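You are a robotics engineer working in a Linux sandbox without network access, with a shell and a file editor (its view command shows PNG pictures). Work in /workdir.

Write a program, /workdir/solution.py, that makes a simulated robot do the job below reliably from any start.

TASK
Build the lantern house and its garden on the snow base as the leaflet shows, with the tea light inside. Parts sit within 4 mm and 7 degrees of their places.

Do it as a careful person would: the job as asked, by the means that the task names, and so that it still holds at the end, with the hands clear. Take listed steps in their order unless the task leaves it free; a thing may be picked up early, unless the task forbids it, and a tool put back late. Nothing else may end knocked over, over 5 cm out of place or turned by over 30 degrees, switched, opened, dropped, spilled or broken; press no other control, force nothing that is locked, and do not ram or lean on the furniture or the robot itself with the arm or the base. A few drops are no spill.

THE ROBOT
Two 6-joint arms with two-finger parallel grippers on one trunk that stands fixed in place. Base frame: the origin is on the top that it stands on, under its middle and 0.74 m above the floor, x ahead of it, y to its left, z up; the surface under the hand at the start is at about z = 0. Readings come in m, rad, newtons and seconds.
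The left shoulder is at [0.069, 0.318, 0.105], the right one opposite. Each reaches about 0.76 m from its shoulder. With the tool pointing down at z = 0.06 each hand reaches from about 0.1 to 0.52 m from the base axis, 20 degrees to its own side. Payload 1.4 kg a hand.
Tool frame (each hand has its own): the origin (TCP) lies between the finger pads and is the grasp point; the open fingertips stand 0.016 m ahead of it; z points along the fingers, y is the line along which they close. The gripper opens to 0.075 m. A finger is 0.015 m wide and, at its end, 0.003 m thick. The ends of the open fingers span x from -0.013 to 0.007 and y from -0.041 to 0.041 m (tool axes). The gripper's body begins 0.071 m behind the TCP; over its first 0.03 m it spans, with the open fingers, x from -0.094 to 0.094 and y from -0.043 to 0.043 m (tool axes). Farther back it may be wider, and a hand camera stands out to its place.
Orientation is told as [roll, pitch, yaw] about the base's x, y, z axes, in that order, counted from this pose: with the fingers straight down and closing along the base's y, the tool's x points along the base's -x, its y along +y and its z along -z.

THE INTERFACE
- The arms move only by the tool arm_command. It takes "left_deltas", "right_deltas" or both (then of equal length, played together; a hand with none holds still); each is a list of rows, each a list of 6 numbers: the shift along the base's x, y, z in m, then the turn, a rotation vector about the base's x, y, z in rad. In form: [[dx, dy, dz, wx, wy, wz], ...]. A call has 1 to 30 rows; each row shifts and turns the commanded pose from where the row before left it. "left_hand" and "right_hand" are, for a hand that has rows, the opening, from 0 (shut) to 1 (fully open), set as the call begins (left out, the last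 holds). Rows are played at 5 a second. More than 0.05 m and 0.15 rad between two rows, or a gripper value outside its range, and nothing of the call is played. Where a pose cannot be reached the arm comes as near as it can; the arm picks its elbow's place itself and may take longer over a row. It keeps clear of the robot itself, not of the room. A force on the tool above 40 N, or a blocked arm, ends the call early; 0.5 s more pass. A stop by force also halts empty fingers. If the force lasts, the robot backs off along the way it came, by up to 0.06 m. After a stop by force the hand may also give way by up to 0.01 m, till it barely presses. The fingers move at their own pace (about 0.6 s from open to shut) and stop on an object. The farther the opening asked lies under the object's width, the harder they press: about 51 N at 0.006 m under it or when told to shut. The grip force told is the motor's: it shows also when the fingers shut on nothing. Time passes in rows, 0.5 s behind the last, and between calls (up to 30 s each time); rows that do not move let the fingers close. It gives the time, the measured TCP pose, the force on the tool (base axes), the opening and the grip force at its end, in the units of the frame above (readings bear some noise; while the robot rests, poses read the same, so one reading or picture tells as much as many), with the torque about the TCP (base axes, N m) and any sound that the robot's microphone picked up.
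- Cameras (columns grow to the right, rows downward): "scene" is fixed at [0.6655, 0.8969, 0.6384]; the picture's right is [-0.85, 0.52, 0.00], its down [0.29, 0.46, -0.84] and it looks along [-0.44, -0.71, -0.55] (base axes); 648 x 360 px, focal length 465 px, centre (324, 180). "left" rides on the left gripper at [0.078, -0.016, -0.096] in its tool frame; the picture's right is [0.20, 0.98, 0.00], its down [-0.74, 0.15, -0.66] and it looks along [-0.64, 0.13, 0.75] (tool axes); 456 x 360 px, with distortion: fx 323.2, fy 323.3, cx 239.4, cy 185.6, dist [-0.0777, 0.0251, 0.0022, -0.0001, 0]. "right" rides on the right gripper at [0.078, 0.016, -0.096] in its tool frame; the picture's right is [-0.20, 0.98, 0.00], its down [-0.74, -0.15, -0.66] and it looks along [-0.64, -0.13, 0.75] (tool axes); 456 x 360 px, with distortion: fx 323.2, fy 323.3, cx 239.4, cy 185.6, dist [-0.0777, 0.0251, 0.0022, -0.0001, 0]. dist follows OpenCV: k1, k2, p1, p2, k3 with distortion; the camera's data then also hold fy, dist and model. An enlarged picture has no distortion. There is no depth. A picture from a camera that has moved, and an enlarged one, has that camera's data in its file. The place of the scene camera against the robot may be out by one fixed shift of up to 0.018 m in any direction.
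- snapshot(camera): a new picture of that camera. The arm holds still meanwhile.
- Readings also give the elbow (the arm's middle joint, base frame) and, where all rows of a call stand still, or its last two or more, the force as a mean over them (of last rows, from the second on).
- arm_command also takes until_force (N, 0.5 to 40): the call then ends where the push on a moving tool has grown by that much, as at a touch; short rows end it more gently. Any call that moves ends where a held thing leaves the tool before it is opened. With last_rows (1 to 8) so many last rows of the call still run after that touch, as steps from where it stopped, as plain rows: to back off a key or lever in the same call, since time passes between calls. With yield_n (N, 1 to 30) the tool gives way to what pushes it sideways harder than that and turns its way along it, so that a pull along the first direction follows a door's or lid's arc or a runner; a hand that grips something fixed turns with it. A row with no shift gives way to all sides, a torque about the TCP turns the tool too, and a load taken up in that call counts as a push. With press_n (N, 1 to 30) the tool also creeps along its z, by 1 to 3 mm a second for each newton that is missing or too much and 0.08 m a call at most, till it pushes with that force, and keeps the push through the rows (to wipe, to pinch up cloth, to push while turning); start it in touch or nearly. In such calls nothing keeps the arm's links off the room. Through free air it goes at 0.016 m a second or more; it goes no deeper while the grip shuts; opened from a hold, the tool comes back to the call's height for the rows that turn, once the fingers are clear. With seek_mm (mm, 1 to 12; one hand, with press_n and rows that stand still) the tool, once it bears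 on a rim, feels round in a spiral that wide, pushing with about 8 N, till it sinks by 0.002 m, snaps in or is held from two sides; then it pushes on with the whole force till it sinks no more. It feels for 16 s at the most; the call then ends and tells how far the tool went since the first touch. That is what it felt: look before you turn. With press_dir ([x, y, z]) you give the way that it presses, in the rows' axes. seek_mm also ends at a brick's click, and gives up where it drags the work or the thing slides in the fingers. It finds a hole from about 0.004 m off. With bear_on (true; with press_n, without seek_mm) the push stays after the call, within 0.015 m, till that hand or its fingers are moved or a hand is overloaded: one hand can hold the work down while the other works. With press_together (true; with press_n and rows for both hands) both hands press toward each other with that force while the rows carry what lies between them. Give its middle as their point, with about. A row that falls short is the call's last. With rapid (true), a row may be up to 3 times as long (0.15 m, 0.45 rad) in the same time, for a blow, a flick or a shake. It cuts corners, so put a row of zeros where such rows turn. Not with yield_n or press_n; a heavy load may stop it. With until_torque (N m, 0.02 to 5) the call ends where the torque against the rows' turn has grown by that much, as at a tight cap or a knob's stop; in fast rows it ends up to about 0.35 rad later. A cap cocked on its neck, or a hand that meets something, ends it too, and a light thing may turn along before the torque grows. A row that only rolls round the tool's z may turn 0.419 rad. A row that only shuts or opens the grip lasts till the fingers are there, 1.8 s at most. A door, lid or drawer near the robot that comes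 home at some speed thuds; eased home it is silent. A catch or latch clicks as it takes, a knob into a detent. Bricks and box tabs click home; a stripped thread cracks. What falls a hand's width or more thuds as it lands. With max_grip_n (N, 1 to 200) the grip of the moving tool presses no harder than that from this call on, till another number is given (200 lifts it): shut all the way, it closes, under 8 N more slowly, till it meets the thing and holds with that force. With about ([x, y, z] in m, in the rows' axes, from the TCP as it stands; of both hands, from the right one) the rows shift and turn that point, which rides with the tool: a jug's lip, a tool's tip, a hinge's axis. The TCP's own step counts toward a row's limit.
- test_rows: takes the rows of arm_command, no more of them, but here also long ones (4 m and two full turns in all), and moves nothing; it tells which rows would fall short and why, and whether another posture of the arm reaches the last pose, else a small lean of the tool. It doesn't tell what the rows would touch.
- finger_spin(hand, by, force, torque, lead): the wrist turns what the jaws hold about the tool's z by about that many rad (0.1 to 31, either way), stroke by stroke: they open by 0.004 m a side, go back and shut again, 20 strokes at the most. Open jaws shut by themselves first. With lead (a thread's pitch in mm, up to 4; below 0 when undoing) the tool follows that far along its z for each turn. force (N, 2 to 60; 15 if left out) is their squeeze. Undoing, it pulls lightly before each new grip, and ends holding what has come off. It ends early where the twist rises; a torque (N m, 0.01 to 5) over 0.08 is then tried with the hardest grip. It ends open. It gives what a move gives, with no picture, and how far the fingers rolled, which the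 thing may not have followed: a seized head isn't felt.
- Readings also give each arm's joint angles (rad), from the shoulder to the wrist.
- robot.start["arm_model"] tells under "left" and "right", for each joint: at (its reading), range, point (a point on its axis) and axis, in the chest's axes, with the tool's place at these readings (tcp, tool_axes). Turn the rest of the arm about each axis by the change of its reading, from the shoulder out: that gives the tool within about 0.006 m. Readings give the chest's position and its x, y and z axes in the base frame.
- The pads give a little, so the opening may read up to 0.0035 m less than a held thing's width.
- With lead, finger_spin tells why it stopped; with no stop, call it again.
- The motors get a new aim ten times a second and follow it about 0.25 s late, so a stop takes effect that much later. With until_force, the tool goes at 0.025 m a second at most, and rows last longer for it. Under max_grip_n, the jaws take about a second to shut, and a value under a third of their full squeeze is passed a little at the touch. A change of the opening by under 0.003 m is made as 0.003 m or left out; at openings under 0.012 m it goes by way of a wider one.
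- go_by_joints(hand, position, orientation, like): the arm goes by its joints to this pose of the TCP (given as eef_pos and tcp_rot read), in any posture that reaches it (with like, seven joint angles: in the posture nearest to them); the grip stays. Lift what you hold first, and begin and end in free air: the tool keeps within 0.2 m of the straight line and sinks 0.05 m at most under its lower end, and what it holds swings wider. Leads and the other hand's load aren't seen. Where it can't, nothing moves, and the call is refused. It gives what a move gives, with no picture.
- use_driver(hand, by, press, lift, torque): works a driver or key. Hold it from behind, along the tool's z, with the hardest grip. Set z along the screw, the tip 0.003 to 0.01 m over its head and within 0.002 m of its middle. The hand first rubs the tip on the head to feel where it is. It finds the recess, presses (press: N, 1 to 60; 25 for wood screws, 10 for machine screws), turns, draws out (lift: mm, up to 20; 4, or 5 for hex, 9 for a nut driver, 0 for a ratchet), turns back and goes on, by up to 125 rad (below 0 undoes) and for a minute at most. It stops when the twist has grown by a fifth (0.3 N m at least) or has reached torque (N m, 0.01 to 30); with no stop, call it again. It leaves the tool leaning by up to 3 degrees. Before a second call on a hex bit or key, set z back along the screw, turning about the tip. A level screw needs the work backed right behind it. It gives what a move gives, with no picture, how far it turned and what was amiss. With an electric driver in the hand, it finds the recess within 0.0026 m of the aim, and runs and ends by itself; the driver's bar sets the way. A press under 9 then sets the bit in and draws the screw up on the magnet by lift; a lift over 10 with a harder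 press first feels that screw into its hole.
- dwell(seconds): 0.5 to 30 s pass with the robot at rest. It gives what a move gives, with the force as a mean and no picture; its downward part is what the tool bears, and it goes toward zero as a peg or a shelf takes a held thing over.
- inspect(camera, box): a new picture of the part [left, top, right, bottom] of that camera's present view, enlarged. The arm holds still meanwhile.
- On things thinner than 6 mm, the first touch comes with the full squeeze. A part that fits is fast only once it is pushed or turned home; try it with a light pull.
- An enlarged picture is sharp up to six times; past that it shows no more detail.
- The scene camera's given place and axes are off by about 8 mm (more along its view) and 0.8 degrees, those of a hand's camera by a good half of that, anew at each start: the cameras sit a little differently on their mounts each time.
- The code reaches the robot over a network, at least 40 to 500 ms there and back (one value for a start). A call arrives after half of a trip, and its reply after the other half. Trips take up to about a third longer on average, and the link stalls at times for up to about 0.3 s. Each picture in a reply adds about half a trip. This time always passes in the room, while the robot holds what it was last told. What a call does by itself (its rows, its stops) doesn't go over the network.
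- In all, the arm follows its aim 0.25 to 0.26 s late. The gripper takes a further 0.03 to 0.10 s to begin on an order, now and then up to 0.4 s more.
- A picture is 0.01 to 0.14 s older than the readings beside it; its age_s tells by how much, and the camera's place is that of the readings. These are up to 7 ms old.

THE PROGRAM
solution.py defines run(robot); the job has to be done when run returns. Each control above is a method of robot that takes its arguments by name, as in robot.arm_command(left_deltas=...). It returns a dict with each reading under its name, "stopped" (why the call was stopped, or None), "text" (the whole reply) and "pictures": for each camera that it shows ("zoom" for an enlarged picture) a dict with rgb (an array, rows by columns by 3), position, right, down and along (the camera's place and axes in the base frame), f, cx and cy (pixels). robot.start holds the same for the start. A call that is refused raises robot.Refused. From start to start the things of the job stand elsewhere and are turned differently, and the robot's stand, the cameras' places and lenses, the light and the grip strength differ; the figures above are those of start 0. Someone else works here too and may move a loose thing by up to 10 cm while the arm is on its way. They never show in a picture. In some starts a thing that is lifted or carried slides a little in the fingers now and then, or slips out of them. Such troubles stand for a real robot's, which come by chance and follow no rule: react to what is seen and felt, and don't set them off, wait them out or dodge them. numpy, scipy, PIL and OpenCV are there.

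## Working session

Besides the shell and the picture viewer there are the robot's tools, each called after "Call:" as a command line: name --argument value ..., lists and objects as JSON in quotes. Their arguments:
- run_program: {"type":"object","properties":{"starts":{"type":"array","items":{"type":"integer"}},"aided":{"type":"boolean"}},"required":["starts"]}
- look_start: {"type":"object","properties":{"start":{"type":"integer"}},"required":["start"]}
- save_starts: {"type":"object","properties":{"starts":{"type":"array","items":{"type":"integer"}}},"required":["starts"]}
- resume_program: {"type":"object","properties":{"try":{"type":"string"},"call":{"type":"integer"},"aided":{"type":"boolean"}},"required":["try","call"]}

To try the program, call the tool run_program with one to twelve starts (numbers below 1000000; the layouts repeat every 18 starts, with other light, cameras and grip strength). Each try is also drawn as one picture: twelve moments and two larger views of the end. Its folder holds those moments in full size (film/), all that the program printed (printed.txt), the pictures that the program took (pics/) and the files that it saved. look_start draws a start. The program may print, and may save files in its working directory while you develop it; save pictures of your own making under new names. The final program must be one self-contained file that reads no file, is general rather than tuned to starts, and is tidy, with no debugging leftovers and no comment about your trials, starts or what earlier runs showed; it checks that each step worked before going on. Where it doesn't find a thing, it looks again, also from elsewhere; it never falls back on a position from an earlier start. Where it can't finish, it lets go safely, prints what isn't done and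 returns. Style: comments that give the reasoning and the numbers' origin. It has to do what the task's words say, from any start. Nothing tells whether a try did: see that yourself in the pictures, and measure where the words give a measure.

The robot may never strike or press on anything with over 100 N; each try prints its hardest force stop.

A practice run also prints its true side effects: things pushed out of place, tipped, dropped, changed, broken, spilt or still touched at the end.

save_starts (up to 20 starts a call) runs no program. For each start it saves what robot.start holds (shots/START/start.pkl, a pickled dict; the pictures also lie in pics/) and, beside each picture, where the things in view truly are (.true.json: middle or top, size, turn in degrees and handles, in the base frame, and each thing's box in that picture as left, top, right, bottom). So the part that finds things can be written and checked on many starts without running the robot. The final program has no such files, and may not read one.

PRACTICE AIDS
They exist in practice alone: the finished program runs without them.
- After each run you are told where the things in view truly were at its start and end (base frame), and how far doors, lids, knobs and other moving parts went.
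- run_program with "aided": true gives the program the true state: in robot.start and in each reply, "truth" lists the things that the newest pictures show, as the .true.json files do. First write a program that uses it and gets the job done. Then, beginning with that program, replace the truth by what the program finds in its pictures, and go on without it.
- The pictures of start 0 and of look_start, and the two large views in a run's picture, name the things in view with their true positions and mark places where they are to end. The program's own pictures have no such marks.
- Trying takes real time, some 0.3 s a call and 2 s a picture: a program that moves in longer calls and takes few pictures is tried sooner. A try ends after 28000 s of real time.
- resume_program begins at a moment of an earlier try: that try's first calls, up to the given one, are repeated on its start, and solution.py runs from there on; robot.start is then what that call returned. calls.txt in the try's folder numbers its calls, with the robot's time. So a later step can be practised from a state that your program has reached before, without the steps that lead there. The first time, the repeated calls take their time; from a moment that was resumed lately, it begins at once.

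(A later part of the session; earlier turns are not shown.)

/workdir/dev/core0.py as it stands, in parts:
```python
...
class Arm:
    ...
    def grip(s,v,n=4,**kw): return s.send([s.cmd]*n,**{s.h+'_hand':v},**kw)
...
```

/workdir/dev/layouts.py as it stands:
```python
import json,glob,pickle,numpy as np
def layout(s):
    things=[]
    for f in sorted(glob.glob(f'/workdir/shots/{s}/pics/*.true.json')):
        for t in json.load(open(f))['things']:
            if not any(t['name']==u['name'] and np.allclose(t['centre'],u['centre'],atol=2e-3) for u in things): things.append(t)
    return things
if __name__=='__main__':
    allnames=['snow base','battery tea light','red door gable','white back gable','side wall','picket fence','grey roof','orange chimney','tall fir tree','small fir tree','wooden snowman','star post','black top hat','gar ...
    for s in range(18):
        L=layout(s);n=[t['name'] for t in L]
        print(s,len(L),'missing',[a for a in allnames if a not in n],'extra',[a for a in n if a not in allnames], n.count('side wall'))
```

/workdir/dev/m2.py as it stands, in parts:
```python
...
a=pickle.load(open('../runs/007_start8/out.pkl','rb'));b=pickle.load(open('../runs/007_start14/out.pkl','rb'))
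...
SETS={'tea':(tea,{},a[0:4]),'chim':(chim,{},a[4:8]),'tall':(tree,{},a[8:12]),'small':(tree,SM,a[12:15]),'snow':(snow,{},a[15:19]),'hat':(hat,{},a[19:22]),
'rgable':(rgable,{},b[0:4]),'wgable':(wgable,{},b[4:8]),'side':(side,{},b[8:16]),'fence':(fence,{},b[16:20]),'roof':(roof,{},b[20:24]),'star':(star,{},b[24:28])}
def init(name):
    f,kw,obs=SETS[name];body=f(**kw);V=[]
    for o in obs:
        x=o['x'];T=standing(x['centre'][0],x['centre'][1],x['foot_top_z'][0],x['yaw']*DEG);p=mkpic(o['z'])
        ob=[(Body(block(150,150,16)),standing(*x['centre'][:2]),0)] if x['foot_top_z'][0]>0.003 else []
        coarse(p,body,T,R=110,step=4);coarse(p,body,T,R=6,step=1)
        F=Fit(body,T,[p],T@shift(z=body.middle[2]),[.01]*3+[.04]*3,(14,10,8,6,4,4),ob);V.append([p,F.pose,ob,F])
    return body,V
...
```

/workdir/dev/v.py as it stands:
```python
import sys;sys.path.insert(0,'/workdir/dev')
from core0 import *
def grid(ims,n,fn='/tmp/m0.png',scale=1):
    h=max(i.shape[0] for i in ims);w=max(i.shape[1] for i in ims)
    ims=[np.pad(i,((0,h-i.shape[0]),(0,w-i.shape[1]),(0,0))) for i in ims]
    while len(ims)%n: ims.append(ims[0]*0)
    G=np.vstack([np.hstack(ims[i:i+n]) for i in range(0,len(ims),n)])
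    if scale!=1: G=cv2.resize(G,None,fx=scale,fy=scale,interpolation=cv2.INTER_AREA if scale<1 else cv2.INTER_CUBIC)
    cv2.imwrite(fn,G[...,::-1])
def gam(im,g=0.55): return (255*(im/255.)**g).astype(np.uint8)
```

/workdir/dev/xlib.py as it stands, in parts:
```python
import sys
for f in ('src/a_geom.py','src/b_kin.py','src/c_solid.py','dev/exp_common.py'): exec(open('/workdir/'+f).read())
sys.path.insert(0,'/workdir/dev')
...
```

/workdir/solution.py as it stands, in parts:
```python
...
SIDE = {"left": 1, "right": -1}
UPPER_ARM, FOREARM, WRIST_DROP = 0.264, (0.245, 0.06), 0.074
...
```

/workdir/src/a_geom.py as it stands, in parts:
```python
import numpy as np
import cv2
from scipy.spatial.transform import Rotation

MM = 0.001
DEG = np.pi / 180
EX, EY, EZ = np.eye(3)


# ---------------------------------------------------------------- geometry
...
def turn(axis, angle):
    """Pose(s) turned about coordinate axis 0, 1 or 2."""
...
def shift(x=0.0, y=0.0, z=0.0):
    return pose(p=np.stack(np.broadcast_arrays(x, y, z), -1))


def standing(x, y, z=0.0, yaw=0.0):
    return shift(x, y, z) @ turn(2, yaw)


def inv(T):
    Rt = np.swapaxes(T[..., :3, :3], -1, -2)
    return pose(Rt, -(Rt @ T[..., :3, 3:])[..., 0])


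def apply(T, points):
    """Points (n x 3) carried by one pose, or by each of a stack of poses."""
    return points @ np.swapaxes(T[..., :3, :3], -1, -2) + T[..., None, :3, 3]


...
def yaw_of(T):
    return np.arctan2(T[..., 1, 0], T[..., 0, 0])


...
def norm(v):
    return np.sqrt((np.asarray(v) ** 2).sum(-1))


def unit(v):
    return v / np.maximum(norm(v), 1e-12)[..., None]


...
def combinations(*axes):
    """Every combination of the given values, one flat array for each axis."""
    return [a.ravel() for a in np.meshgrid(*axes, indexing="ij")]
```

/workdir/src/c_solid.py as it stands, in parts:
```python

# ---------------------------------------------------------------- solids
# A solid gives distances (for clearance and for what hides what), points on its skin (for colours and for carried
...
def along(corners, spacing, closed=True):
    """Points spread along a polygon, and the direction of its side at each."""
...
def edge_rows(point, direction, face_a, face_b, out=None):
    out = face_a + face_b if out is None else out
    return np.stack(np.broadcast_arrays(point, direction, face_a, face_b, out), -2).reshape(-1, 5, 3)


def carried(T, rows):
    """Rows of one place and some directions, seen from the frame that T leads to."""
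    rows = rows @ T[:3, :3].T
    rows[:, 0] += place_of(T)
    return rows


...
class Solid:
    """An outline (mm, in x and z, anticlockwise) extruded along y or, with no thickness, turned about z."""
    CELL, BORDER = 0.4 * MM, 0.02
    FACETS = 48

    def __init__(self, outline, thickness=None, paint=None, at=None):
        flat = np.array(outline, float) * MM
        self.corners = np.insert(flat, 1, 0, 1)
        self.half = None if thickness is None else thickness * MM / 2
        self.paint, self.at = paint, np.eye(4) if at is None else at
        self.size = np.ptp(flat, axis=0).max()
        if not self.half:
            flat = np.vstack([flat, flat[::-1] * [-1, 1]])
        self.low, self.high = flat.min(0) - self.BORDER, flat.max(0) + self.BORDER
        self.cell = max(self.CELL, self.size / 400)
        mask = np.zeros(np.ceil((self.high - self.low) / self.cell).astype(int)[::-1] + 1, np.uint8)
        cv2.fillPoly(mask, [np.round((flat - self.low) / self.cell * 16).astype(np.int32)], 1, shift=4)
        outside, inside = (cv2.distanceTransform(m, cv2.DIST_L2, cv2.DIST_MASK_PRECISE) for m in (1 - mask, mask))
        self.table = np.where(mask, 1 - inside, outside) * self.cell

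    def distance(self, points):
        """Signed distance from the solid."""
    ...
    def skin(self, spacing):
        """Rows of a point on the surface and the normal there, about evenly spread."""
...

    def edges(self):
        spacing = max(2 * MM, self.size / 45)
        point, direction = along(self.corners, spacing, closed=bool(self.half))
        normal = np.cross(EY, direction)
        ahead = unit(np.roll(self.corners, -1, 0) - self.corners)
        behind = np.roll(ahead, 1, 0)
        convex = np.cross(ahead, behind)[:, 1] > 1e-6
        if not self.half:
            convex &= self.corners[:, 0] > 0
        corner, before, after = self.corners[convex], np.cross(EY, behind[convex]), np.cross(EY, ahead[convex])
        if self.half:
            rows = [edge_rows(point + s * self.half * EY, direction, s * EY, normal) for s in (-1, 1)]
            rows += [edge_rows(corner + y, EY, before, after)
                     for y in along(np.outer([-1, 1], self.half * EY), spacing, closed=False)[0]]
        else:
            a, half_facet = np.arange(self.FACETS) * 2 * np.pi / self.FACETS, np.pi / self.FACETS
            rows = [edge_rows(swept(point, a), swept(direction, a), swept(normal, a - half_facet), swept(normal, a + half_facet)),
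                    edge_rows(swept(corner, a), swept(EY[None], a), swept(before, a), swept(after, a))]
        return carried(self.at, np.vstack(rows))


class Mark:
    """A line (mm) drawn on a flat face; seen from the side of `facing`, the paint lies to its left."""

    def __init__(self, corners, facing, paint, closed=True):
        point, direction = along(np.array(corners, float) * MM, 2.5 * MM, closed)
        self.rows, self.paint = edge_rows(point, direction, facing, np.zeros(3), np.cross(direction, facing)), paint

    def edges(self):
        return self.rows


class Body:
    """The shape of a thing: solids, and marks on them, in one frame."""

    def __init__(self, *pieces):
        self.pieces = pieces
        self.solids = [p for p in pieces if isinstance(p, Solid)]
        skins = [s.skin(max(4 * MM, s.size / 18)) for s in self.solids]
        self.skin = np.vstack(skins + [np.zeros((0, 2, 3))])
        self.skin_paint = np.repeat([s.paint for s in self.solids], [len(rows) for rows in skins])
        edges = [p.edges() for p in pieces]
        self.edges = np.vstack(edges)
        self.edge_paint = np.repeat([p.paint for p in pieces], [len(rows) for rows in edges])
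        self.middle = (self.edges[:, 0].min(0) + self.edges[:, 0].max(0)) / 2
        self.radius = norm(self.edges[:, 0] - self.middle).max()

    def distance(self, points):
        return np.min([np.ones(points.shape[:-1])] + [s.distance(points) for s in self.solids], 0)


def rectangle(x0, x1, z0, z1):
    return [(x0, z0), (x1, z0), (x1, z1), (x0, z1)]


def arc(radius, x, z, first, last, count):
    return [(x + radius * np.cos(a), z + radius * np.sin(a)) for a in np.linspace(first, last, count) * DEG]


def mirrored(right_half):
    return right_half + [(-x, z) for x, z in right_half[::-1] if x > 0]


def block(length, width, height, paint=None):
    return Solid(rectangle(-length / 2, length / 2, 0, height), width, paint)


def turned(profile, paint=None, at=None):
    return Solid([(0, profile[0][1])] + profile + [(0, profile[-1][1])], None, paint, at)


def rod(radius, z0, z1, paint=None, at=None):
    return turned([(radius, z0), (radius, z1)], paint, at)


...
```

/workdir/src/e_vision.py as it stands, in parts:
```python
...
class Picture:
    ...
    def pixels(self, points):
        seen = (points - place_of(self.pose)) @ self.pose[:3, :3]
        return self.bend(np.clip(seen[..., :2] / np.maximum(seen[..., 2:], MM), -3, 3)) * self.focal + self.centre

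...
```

View /tmp/m0.png

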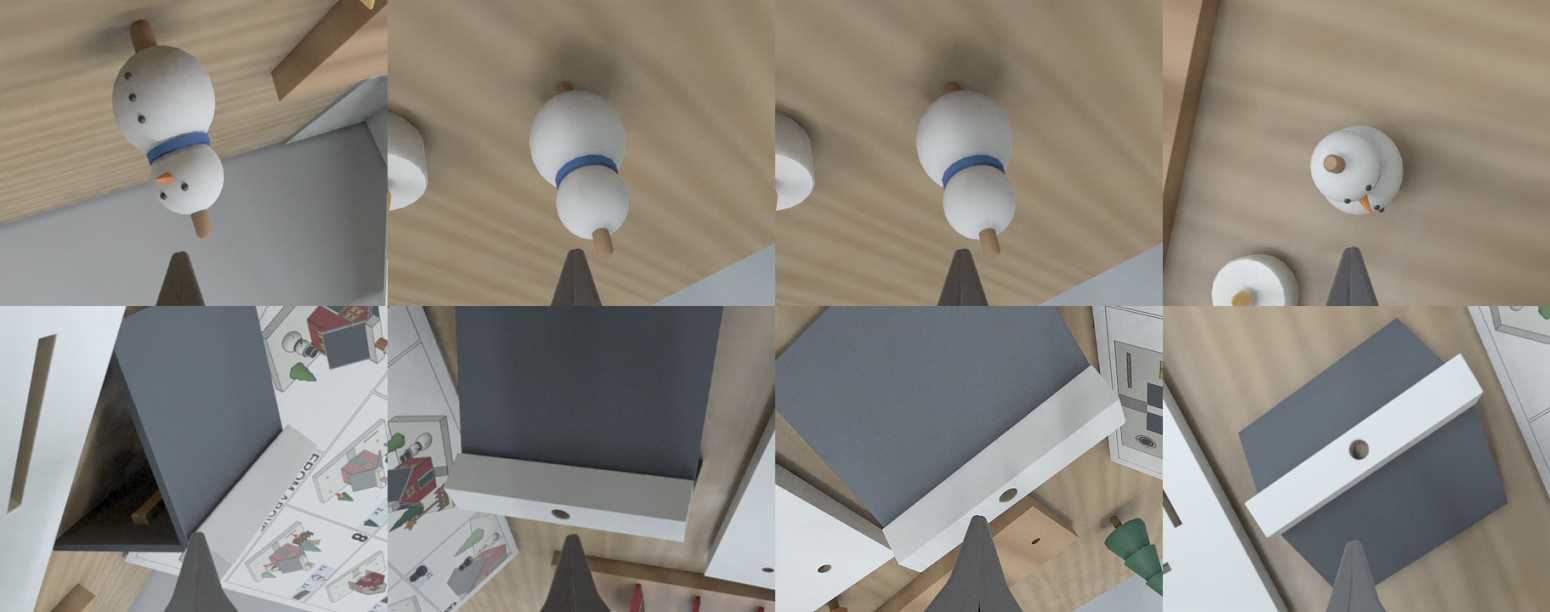

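```bash
cd /workdir/dev && cat > m5.py <<'E'
from m2 import *
SETS['snow']=(snow,dict(zc=27.8,zh=54.1,sr=11.4,s0=42.6,s1=45.7),a[15:19])
body,V=init('snow')
def ray(p,T,px):
    C=inv(T)@p.pose;return C[:3,3],unit(C[:3,:3]@np.r_[(np.array(px)-p.centre)/p.focal,1])
for i in (0,3):
    p,T=V[i][:2];g=p.rgb.mean(-1);px=p.pixels(apply(T,body.skin[:,0]));m=np.zeros(g.shape,np.uint8);cv2.fillConvexPoly(m,cv2.convexHull(px.astype(np.int32)),1)
    d=((g<0.5*cv2.medianBlur(g.astype(np.uint8),21))&(m>0)).astype(np.uint8);n,lab,st,ce=cv2.connectedComponentsWithStats(d)
    for c,s in zip(ce[1:],st[1:]):
        o,r=ray(p,T,c);t=np.arange(0,0.4,1e-4);P=o+t[:,None]*r;k=np.nonzero(body.distance(P)<0.0003)[0]
        if len(k) and s[4]>10: P=P[k[0]]*1e3;print(i,s[4],np.round([np.hypot(*P[:2]),np.degrees(np.arctan2(P[1],P[0])),P[2]],1),'d mm',round(2*np.sqrt(s[4]/np.pi)*t[k[0]]/p.focal[0]*1e3,1))
ims=[cv2.resize(gam(V[0][0].rgb,0.6)[0:300,110:290],None,fx=2.5,fy=2.5,interpolation=cv2.INTER_CUBIC),cv2.resize(gam(V[3][0].rgb,0.6)[130:280,140:300],None,fx=4,fy=4,interpolation=cv2.INTER_CUBIC),cv2.resize(gam(b[20]['z']['rgb'],0.35)[150:300,60:260],None,fx=3,fy=3,interpolation=cv2.INTER_CUBIC)]
grid(ims,3)
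p,T=V[3][:2]
for px in ([241,250],):
    o,r=ray(p,T,px)
    for z in (.053,.054,.055): print((o+r*(z-o[2])/r[2])*1e3)
E
python m5.py
```

```text
0 18 [   4.2 -120.     1.1] d mm 1.6
0 45 [ 16.2 -86.7  19.6] d mm 2.3
0 54 [ 18.2 -88.2  27. ] d mm 2.5
0 62 [ 17.  -88.3  34.1] d mm 2.6
0 30 [ 11.  -90.3  46. ] d mm 1.9
0 12 [ 11.6 -54.1  43.5] d mm 1.2
0 20 [ 10.9 -51.5  46. ] d mm 1.6
0 56 [  12.4 -109.8   58.6] d mm 2.5
0 44 [ 12.4 -66.1  58.7] d mm 2.3
0 25 [  3.2 -79.6  67.8] d mm 1.7
3 76 [  3.2 -41.6  73.5] d mm 3.0
3 14 [   2.4 -145.    76.2] d mm 1.3
3 40 [ 12.4 -67.4  58.4] d mm 2.3
3 34 [  12.4 -111.7   57.8] d mm 2.1
3 25 [ 17.1 -89.4  33. ] d mm 2.0
[ -0.7376 -18.6873  53.    ]
[ -0.5637 -18.7652  54.    ]
[ -0.3898 -18.8431  55.    ]
```

View /tmp/m0.png

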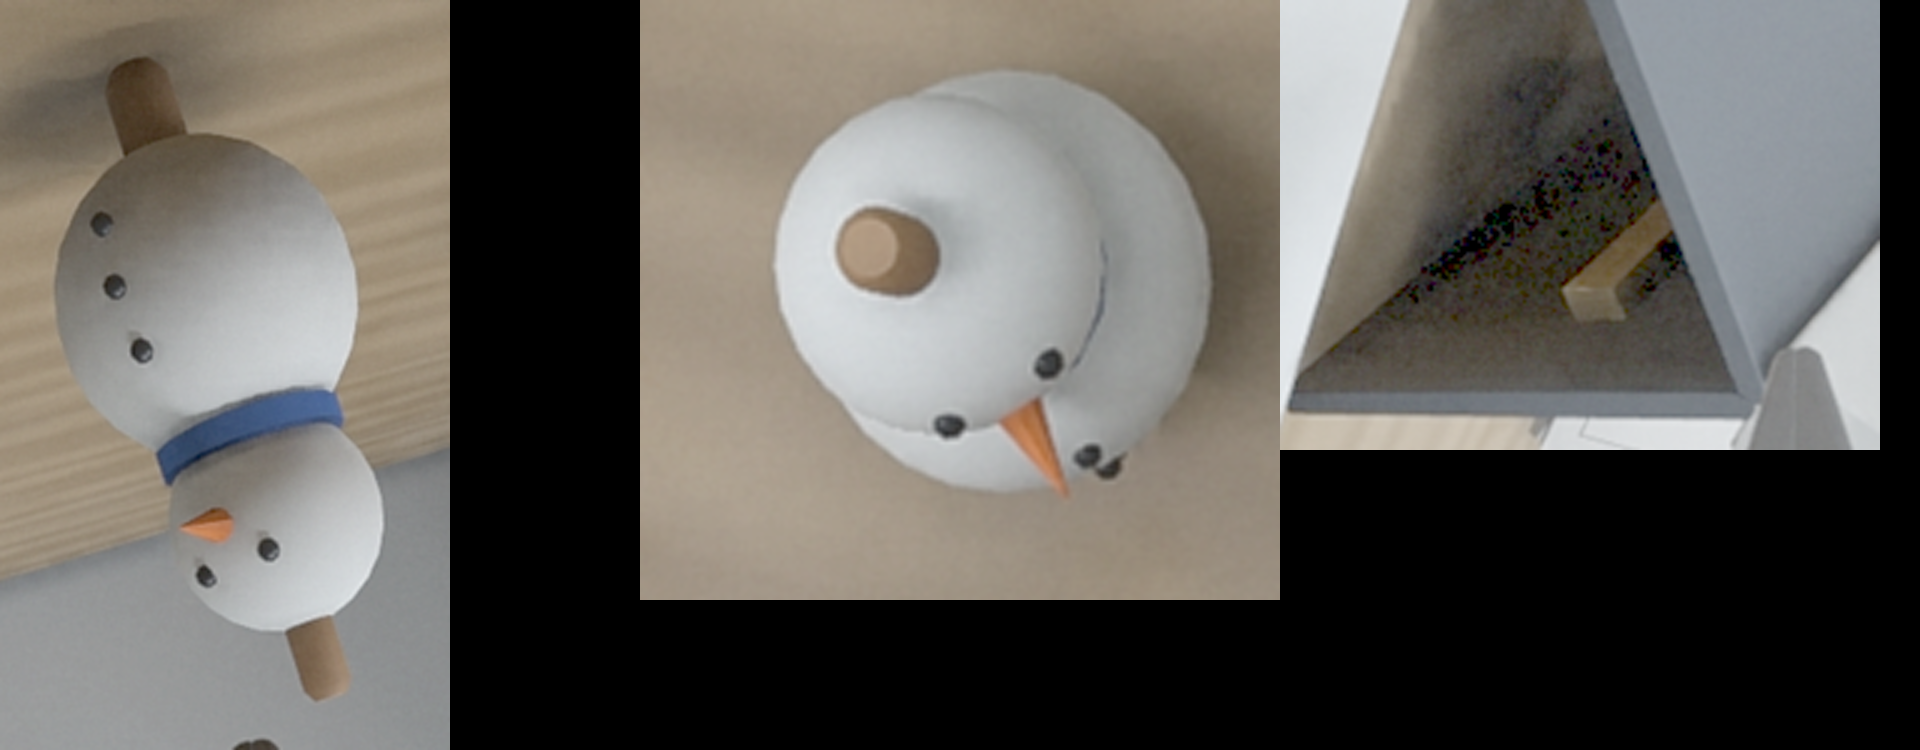

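```bash
cd /workdir/dev && python - <<'E'
from vlib import *
from layouts import layout
import pickle
for s in range(18):
    r=pickle.load(open(f'../shots/{s}/start.pkl','rb'));L={t['name']:t for t in layout(s)}
    T=lambda n:standing(*L[n]['centre'][:2],0,L[n]['yaw']*DEG)
    o=f"{s} L{np.round(r['left_eef_pos'],2)} {r['left_joint angles'][0]:.2f} R{np.round(r['right_eef_pos'],2)} {r['right_joint angles'][0]:.2f}"
    if 'garden block' in L and 'star post' in L: D=inv(T('garden block'))@T('star post');o+=f" star {np.round(D[:2,3]*1e3)} {yaw_of(D)/DEG:.0f}"
    if 'wall block' in L:
        for n in('white back gable','picket fence'):
            if n in L: D=inv(T('wall block'))@T(n);o+=f" {n[:3]} {np.round(D[:2,3]*1e3)} {yaw_of(D)/DEG:.0f}"
    o+=' '+str([(n[:6],t['tilt']) for n,t in L.items() if t['tilt']>2 and 'leaf' not in n])
    print(o)
print([t for t in layout(0) if 'leaf' in t['name']],[t for t in layout(1) if 'block' in t['name']])
out,log,tr=pickle.load(open('../runs/008_start0/out.pkl','rb'));out1=pickle.load(open('../runs/008_start1/out.pkl','rb'))[0]
grid([o['p']['rgb'] for o in out if o['kind']=='survey'][2:8]+[o['p']['rgb'] for o in out1 if o['kind']=='survey'][10:12],4,scale=0.9)
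E
```

```text
0 L[0.19 0.63 0.12] -1.09 R[ 0.3  -0.24  0.13] 0.20 star [35.  0.] -0 []
1 L[0.39 0.3  0.11] 0.01 R[ 0.2  -0.62  0.12] -1.05 star [34. -1.] -0 whi [ -1. 105.] 0 pic [   1. -115.] 0 []
2 L[0.19 0.63 0.12] -1.09 R[ 0.3  -0.24  0.13] 0.20 star [35. -1.] -0 []
3 L[0.4  0.3  0.12] 0.01 R[ 0.4  -0.3   0.12] 0.01 star [35.  0.] -0 whi [  1. 105.] -0 pic [   0. -116.] -0 []
4 L[0.4  0.3  0.11] 0.00 R[ 0.22 -0.51  0.12] -0.80 star [35.  0.] 0 whi [ -1. 105.] 0 pic [   1. -115.] 0 []
5 L[0.2  0.63 0.1 ] -1.06 R[ 0.3  -0.24  0.13] 0.20 star [35.  0.] -0 [('small ', 102)]
6 L[0.2  0.62 0.11] -1.07 R[ 0.4  -0.3   0.12] 0.01 star [35.  0.] 0 whi [  1. 104.] 0 pic [   0. -115.] 0 []
7 L[0.4  0.3  0.11] 0.01 R[ 0.4  -0.3   0.12] 0.01 star [35.  0.] 0 []
8 L[0.4  0.3  0.11] 0.01 R[ 0.19 -0.63  0.12] -1.07 star [35.  0.] 0 whi [  1. 105.] 0 pic [  -1. -116.] 0 []
9 L[0.4  0.3  0.12] 0.01 R[ 0.39 -0.3   0.13] 0.01 star [32.  3.] -3 whi [  0. 105.] -0 pic [   1. -115.] -0 [('red do', 8), ('star p', 5)]
10 L[0.39 0.3  0.12] 0.01 R[ 0.4  -0.3   0.12] 0.01 star [34.  0.] 0 whi [ -0. 105.] -0 pic [   1. -114.] -0 []
11 L[0.19 0.63 0.12] -1.09 R[ 0.3  -0.24  0.13] 0.20 star [35. -0.] 0 [('wooden', 102)]
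12 L[0.4  0.3  0.11] 0.01 R[ 0.4  -0.3   0.12] 0.01 star [35. -1.] -0 whi [ -0. 105.] -0 pic [  -1. -115.] -0 []
13 L[0.19 0.63 0.12] -1.09 R[ 0.3  -0.24  0.13] 0.20 star [35.  0.] -0 whi [  1. 105.] -0 pic [   1. -115.] -0 []
14 L[0.4  0.3  0.11] 0.01 R[ 0.4  -0.3   0.12] 0.01 star [35. -1.] 0 whi [ -0. 105.] -0 pic [   0. -114.] -0 []
15 L[0.4  0.3  0.12] 0.01 R[ 0.4  -0.3   0.13] 0.01 star [35. -0.] -0 whi [ -2. 106.] 0 pic [   0. -114.] 0 []
16 L[0.39 0.22 0.12] 0.21 R[ 0.4  -0.3   0.12] 0.01 star [35.  0.] 0 whi [  0. 105.] -0 []
17 L[0.4  0.3  0.12] 0.01 R[ 0.4  -0.3   0.12] 0.01 star [35.  0.] 0 whi [ -0. 105.] 0 pic [   1. -114.] 0 []
[{'name': 'lantern house leaflet', 'centre': [0.556, -0.004, 0.133], 'size': [0.42, 0.193, 0.265], 'yaw': -135.0, 'tilt': 0, 'foot_top_z': [0.0, 0.265]}] [{'name': 'wall block', 'centre': [0.288, 0.096, 0.008], 'size': [0.11, 0.27, 0.016], 'yaw': -90.0, 'tilt': 0, 'foot_top_z': [0.0, 0.016], 'box': [-4, -2, 22, 86]}, {'name': 'garden block', 'centre': [0.419, -0.376, 0.008], 'size': [0.115, 0.21, 0.016], 'yaw': -84.0, 'tilt': 0, 'foot_top_z': [0.0, 0.016]}]
```

View /tmp/m0.png

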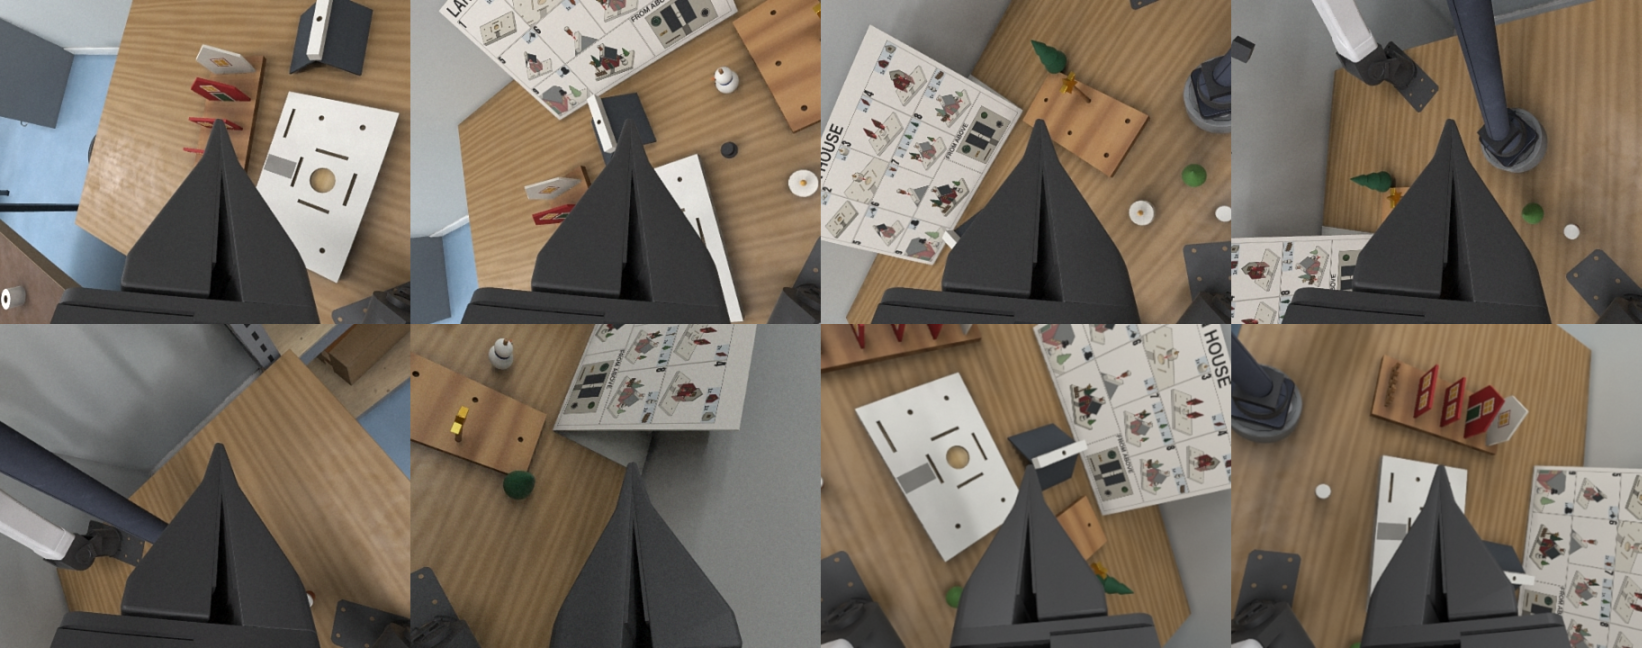

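```bash
cd /workdir && python - <<'E'
import re
s=open('src/c_solid.py').read()
s=s.replace('''    CELL, BORDER = 0.4 * MM, 0.02
    FACETS = 48

    def __init__(self, outline, thickness=None, paint=None, at=None):''','''    CELL, BORDER = 0.4 * MM, 0.02

    def __init__(self, outline, thickness=None, paint=WHITE, at=None):''')
s=s.replace('''    def edges(self):
        spacing = max(2 * MM, self.size / 45)
''','''    def edges(self, coarseness):
        spacing = max(2 * MM, self.size / 45) * coarseness
''')
s=s.replace('''            a, half_facet = np.arange(self.FACETS) * 2 * np.pi / self.FACETS, np.pi / self.FACETS
''','''            half_facet = coarseness * np.pi / 48
            a = np.arange(half_facet, 2 * np.pi, 2 * half_facet)
''')
a=s.index('class Mark:');b=s.index('def rectangle')
s=s[:a]+'''class Mark:
    """A line (mm) drawn on a flat face; seen from the side of `facing`, the paint lies to its left."""

    def __init__(self, corners, facing, paint, closed=True):
        self.corners, self.facing, self.paint, self.closed = np.array(corners, float) * MM, facing, paint, closed
        self.at = np.eye(4)

    def edges(self, coarseness):
        point, direction = along(self.corners, 2.5 * MM * coarseness ** 1.5, self.closed)
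        return carried(self.at, edge_rows(point, direction, self.facing, np.zeros(3), np.cross(direction, self.facing)))


class Body:
    """The shape of a thing: solids, and marks on them, in one frame. Its sketch is a coarser set of its edges."""

    def __init__(self, *pieces):
        self.pieces = pieces
        self.solids = [p for p in pieces if isinstance(p, Solid)]
        self.skin, self.skin_paint = painted(self.solids, [s.skin(max(4 * MM, s.size / 18)) for s in self.solids])
        self.edges, self.edge_paint = painted(pieces, [p.edges(1) for p in pieces])
        self.sketch, self.sketch_paint = painted(pieces, [p.edges(4) for p in pieces])
        self.middle = (self.edges[:, 0].min(0) + self.edges[:, 0].max(0)) / 2
        self.radius = norm(self.edges[:, 0] - self.middle).max()

    def distance(self, points):
        return np.min([np.ones(points.shape[:-1])] + [s.distance(points) for s in self.solids], 0)

    def pieces_at(self, T):
        pieces = [copy.copy(p) for p in self.pieces]
        for piece in pieces:
            piece.at = T @ piece.at
        return pieces


def painted(pieces, rows):
    """The rows of all the pieces in one array, and the paint of each row."""
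    paints = np.repeat([p.paint for p in pieces], [len(r) for r in rows], 0)
    return np.vstack(rows or [np.zeros((0, 2, 3))]), paints.astype(np.float32)


'''+s[b:]
s=s.replace('paint=None','paint=WHITE')
s=s.replace('''# ---------------------------------------------------------------- solids''','''# ---------------------------------------------------------------- paints
# Brightness, red against green and blue against green (logarithms, for a picture scaled to white), then how far
# brightness and colour stray. Measured on the things in pictures from both hands, under different lights.

WHITE = (-0.05, 0.0, 0.0, 0.45, 0.08)
RED = (-1.0, 1.25, 0.2, 0.45, 0.25)
DARK_GREEN = (-1.1, -0.55, -0.25, 0.45, 0.18)
LIGHT_GREEN = (-0.85, -0.4, -0.7, 0.45, 0.18)
ORANGE = (-0.8, 0.65, -0.5, 0.45, 0.2)
GOLD = (-0.75, 0.3, -1.2, 0.5, 0.3)
AMBER = (-0.5, 0.3, -0.8, 0.45, 0.25)
BLUE = (-0.9, -0.55, 0.7, 0.45, 0.3)
SLATE = (-0.95, -0.1, 0.15, 0.6, 0.12)
BLACK = (-1.3, 0.0, 0.0, 0.7, 0.15)
WOOD = (-0.9, 0.3, -0.4, 0.5, 0.15)
BEECH = (-0.5, 0.3, -0.3, 0.5, 0.12)
OAK = (-0.6, 0.19, -0.26, 0.4, 0.08)


# ---------------------------------------------------------------- solids''')
open('src/c_solid.py','w').write(s)
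s=open('src/a_geom.py').read()
s=s.replace('import numpy as np\nimport cv2\nfrom scipy.spatial.transform import Rotation','import copy\n\nimport cv2\nimport numpy as np\nfrom scipy.optimize import least_squares\nfrom scipy.sparse.csgraph import dijkstra\nfrom scipy.spatial.transform import Rotation')
s=s.replace('EX, EY, EZ = np.eye(3)\n','EX, EY, EZ = np.eye(3)\nRANDOM = np.random.default_rng(0)\n')
open('src/a_geom.py','w').write(s)
E
cat > src/d_kit.py <<'E'


# ---------------------------------------------------------------- the kit
# Sizes are in mm, measured by fitting each shape to close pictures of the part; the places are the leaflet's.
# A part's origin is the middle of its foot. The base's x runs to the right and its y away from the garden path.

BASE_TOP, TAB, PEG_DEPTH = 20, 9.5, 10
WELL, WELL_RADIUS, WELL_DEPTH = (-5, 15), 19.7, 4.5
SLOTS = {"left wall": (-47.5, 15, 90), "right wall": (37.5, 15, 90), "red gable": (-5, -27, 0),
         "white gable": (-5, 57, 0), "fence": (-78, -66, 0)}
HOLES = {"star": (-98, -18), "small tree": (95, 50), "tall tree": (-98, 45), "snowman": (92, -40)}
RACK_SLOTS = {"white gable": 105, "red gable": 50, "right wall": -5, "left wall": -60, "fence": -115}
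BLOCK_TOP = 16
STAR_HOLE = (35, 0)


def spot(x, y, z, yaw=0):
    return standing(x * MM, y * MM, z * MM, yaw * DEG)


def cut(x, y, length, width, top, paint):
    """The rim of a rectangular opening in a top face."""
    return Mark([(u, v, top) for u, v in rectangle(x - length / 2, x + length / 2, y - width / 2, y + width / 2)[::-1]], EZ, paint)


def bore(x, y, radius, top, paint):
    return Mark([(u, v, top) for u, v in arc(radius, x, y, 360, 20, 18)], EZ, paint)


def ball(radius, z, paint, x=0, y=0):
    return turned(arc(radius, 0, z, -80, 80, 17 if radius > 5 else 5), paint, spot(x, y, 0))


def peg(top):
    return turned([(3, 0), (4, 1), (4, top)], WOOD)


def plate(right_half, paint, *windows):
    """A plate on its tab. Heights count from the shoulder; the windows are printed on both faces."""
    pieces = [Solid(mirrored([(25, 0), (25, TAB)] + [(x, z + TAB) for x, z in right_half]), 5, paint)]
    for x0, x1, z0, z1 in windows:
        for s in (1, -1):
            pieces.append(Mark([(s * x, -s * 2.5, z + TAB) for x, z in rectangle(x0, x1, z0, z1)[::-1]], -s * EY, paint))
    return pieces


def base_body():
    slots = [cut(x, y, *((6, 51) if yaw else (51, 6)), BASE_TOP, WHITE) for x, y, yaw in SLOTS.values()]
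    holes = [bore(x, y, 4.4, BASE_TOP, WHITE) for x, y in HOLES.values()]
    path = cut(-5, -57.5, 28, 51, BASE_TOP, WHITE)
    return Body(block(260, 170, BASE_TOP), bore(*WELL, WELL_RADIUS, BASE_TOP, WHITE), path, *slots, *holes)


def fence_body():
    pickets = [p for x in (30, 15, 0) for p in ((x + 4, 8), (x + 4, 30.5), (x, 35), (x - 4, 30.5), (x - 4, 8))]
    return Body(*plate([(36, 0), (36, 8)] + pickets[:-2], WOOD), Solid(rectangle(-36, 36, 18.5 + TAB, 24.3 + TAB), 4, WOOD))


def roof_body():
    slopes = Solid([(0, 57.6), (57.5, 0), (60, 2.6), (0, 62.6), (-60, 2.6), (-57.5, 0)], 110, SLATE)
    return Body(slopes, Solid(rectangle(-9, 9, 59, 79), 110), bore(0, 0, 4.3, 79, WHITE))


def star_body():
    points = [arc((18, 7.9)[k % 2], 0, 95, 90 + 36 * k, 0, 1)[0] for k in range(10)]
    return Body(peg(89), Solid(points, 9, GOLD))


def snowman_body():
    """He looks along -y."""
    nose = turned([(2.2, 12), (0.3, 22)], ORANGE, spot(0, 0, 54.1) @ turn(0, np.pi / 2))
    coals = [ball(1.4, z, BLACK, x, y) for x, y, z in
             ((4.7, -11.5, 58.3), (-4.7, -11.5, 58.3), (0, -16.2, 20), (0, -18, 27), (0, -17, 33.8))]
    return Body(peg(11), ball(18, 27.8, WHITE), ball(13, 54.1, WHITE), rod(11.4, 42.6, 45.7, BLUE),
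                turned([(3, 66), (3, 75), (2, 76)], WOOD), nose, *coals)


def leaflet_body():
    """The board leans back from y = -96 at its foot to y = 96 at its top."""
    return Body(Solid([(-96.5, 2), (-93, 0), (96.5, 263), (93, 265)], 420, WHITE, turn(2, np.pi / 2)))


class Thing:
    """Something on the table. Its pose is kept against its `host`: the thing or the arm that bears it, if any."""

    def __init__(self, name, body, turns=1, rests=(0,), grips=(), depth=0):
        self.name, self.body, self.grips, self.depth = name, body, grips, depth * MM
        self.round = turns == ROUND
        self.turns = turn(2, np.arange(turns) * 2 * np.pi / turns)
        self.rests = np.array([shift(z=-apply(T, body.edges[:, 0])[:, 2].min()) @ T for T in turn(0, np.array(rests) * DEG)])
        self.host, self.on_host = None, None
        self.goal_host, self.on_goal_host = None, None

    @property
    def pose(self):
        return self.on_host if self.host is None else self.host.pose @ self.on_host

    @pose.setter
    def pose(self, T):
        self.on_host = T if self.host is None else inv(self.host.pose) @ T

    @property
    def found(self):
        return self.on_host is not None

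    @property
    def goal(self):
        return self.goal_host.pose @ self.on_goal_host

    def put(self, host, T):
        self.host = host
        self.pose = T


ROUND = 24                                               # a round part is tried at so many turns about its axis


def kit():
    """The things by name.

    turns: in how many turns about its axis a part looks the same. rests: the tilts (degrees) at which it can rest.
    grips: points (x, z) between the finger pads, the part's width there and a price for using that grip.
    depth: how far it sinks into its seat.
    """
    gable = [(45, 0), (45, 65), (0, 110)]
    wall = Body(*plate([(39, 0), (39, 62.5)], RED, (4.9, 31.4, 20.5, 48.8), (-31.4, -4.9, 20.5, 48.8)))
    tea_light = Body(turned([(18, 0), (19, 1), (19, 18.3), (18, 20)]), turned([(2.8, 20), (4.5, 26), (3.2, 32), (0.5, 38)], AMBER))
    small_tree = [(16.5, 20), (16.5, 23), (9.9, 38.3), (13.1, 38.3), (5.9, 55.4), (8.5, 55.4), (1.1, 75)]
    tall_tree = [(22, 20), (22, 25), (13.3, 50), (17.5, 50), (7.85, 78), (11.3, 78), (1, 110)]
    things = [
        Thing("base", base_body()),
        Thing("leaflet", leaflet_body()),
        Thing("rack", Body(block(110, 270, BLOCK_TOP, BEECH))),
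        Thing("garden block", Body(block(115, 210, BLOCK_TOP, BEECH))),
        Thing("tea light", tea_light, ROUND, (0, 90), [(0, 16, 38, 0)], WELL_DEPTH),
        Thing("left wall", wall, 2, (0, 90), [(0, 57, 5, 0)], TAB),
        Thing("right wall", wall, 2, (0, 90), [(0, 57, 5, 0)], TAB),
        Thing("red gable", Body(*plate(gable, RED, (-15.2, 15.2, 0.5, 47.5), (-13.2, 13.2, 55.7, 84))), 2, (0, 90),
              [(0, 98, 5, 0)], TAB),
        Thing("white gable", Body(*plate(gable, WHITE, (-15.2, 15.2, 33.7, 66))), 2, (0, 90), [(0, 98, 5, 0)], TAB),
        Thing("roof", roof_body(), 2, (0, 135), [(0, 72, 18, 0)], 8),
        Thing("chimney", Body(peg(11.5), rod(8.5, 11.5, 39, ORANGE), rod(10.4, 39, 42.5)), ROUND, (0, 86, 180),
              [(0, 40.5, 20.8, 0)], 11.5),
        Thing("star", star_body(), 2, (0, 90), [(0, 95, 9, 0)], PEG_DEPTH),
        Thing("small tree", Body(peg(20), turned(small_tree, LIGHT_GREEN)), ROUND, (0, 102),
              [(0, 22, 33, 0), (0, 38.5, 26.2, 0.3)], PEG_DEPTH),
        Thing("tall tree", Body(peg(20), turned(tall_tree, DARK_GREEN)), ROUND, (0, 100),
              [(0, 23, 44, 0), (0, 50, 35, 0.3)], PEG_DEPTH),
        Thing("snowman", snowman_body(), 1, (0, 102), [(0, 27.8, 36, 0), (0, 54.1, 26, 0.5)], PEG_DEPTH),
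        Thing("fence", fence_body(), 2, (0, 90), [(0, 33, 5, 0)], TAB),
        Thing("hat", Body(turned([(13.5, 0), (13.5, 3), (9.5, 3), (9.5, 18)], BLACK)), ROUND, (0, 105, 180), [(0, 13, 19, 0)], 9),
    ]
    things = {thing.name: thing for thing in things}
    goals = {name: ("base", spot(x, y, BASE_TOP - TAB, yaw)) for name, (x, y, yaw) in SLOTS.items()}
    goals.update({name: ("base", spot(x, y, BASE_TOP - PEG_DEPTH)) for name, (x, y) in HOLES.items()})
    goals.update({"tea light": ("base", spot(*WELL, BASE_TOP - WELL_DEPTH)), "roof": ("base", spot(*WELL, 72.4)),
                  "chimney": ("roof", spot(0, 0, 67.5)), "hat": ("snowman", spot(0, 0, 67))})
    for name, (host, T) in goals.items():
        things[name].goal_host, things[name].on_goal_host = things[host], T
    return things
E
cat > src/d_tool.py <<'E'


# ---------------------------------------------------------------- the gripper and the links
# A finger (mm, tool frame), measured in side views of the gripper. One edge runs straight along x = 6; the columns
# give z, the x of the slanted edge and the thickness.

FINGER = np.array([(16, -5.3, 2.6), (0, -19.5, 5.4), (-9.6, -29, 7.2), (-30, -49, 14.8), (-40, -60, 20),
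                   (-58, -93, 28), (-70, -93, 30)]) * MM
FINGER_EDGE = 6 * MM
PAD = np.array([-2.5, 0, 8]) * MM                        # the point of the pads that is laid on a part's grip


def finger_balls():
    """Balls (x, y, z, radius) that fill the finger at +y when it is shut."""
    balls = []
    for z in np.array([14.5, 9, 2, -6, -15, -25, -36, -48, -60]) * MM:
        radius = np.interp(-z, -FINGER[:, 0], FINGER[:, 2]) / 2
        far = np.interp(radius / 2 - z, -FINGER[:, 0], FINGER[:, 1])
        count = int(np.ceil((FINGER_EDGE - far - 2 * radius) / max(0.006, 1.3 * radius))) + 1
        balls += [(x, radius, z, radius) for x in np.linspace(far + radius, FINGER_EDGE - radius, count)]
    return np.array(balls)


FINGER_BALLS = finger_balls()
PALM_BALLS = np.array([(x, y, -0.082, 0.012) for x in np.linspace(-0.083, -0.007, 6) for y in np.linspace(-0.033, 0.033, 5)]
                      + [(-0.044, 0, z, 0.032) for z in (-0.112, -0.14, -0.17)] + [(-0.083, 0, -0.1, 0.018)])
LINK_BALLS = (np.array([(0, 0, z, 0.045) for z in np.linspace(0.05, UPPER_ARM, 5)]),
              np.array([(x, 0, 0.06, 0.045) for x in np.linspace(0.03, FOREARM[0], 6)]),
              np.array([(0, 0, 0.035, 0.04), (0.045, 0, 0, 0.04), (0.045, 0, 0.035, 0.035)]))


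def tool_balls(hand, gap):
    """Balls that fill the gripper with its fingers `gap` apart, and the camera on its stalk."""
    finger = FINGER_BALLS + [0, gap / 2, 0, 0]
    stalk = np.linspace([-0.01, 0, -0.12, 0.008], [0.065, -0.014 * SIDE[hand], -0.11, 0.008], 7)
    camera = [(0.083, -0.017 * SIDE[hand], -0.105, 0.018)]
    return np.vstack([finger, finger * [1, -1, 1, 1], PALM_BALLS, stalk, camera])


def finger_lines(gap):
    """The edges of both fingers that the hand's own camera sees against the table."""
    z, far, thickness = FINGER[:4].T
    outer = np.stack([0 * z + FINGER_EDGE, gap / 2 + thickness, z], 1)[::-1]
    inner = np.stack([far, 0 * z + gap / 2, z], 1)
    tip = [(FINGER_EDGE, gap / 2, z[0])]
    marks = []
    for s in (1, -1):
        marks.append(Mark((np.vstack([outer, tip]) * [1, s, 1] / MM)[::s], EX, BLACK, closed=False))
        marks.append(Mark((np.vstack([tip, inner]) * [1, s, 1] / MM)[::s], -s * EY, BLACK, closed=False))
    return Body(*marks)


def gripper_lumps(gap):
    """Corners of convex lumps that together cover what the camera sees of its own gripper."""
    rings = [[(x, gap / 2 + y, z) for x in (FINGER_EDGE, far) for y in (0, thickness)] for z, far, thickness in FINGER]
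    lumps = [np.array(a + b) * [1, s, 1] for a, b in zip(rings, rings[1:]) for s in (1, -1)]
    return lumps + [np.stack(combinations([-0.094, 0.005], [-0.046, 0.046], [-0.069, -0.08]), 1)]
E
cat > dev/build.sh <<'E'
#!/bin/bash
cd /workdir; cat src/*.py "$@" > solution.py; python -c "import ast;ast.parse(open('/workdir/solution.py').read())"; wc -l solution.py
E
chmod +x dev/build.sh
```

```text
(no output)
```

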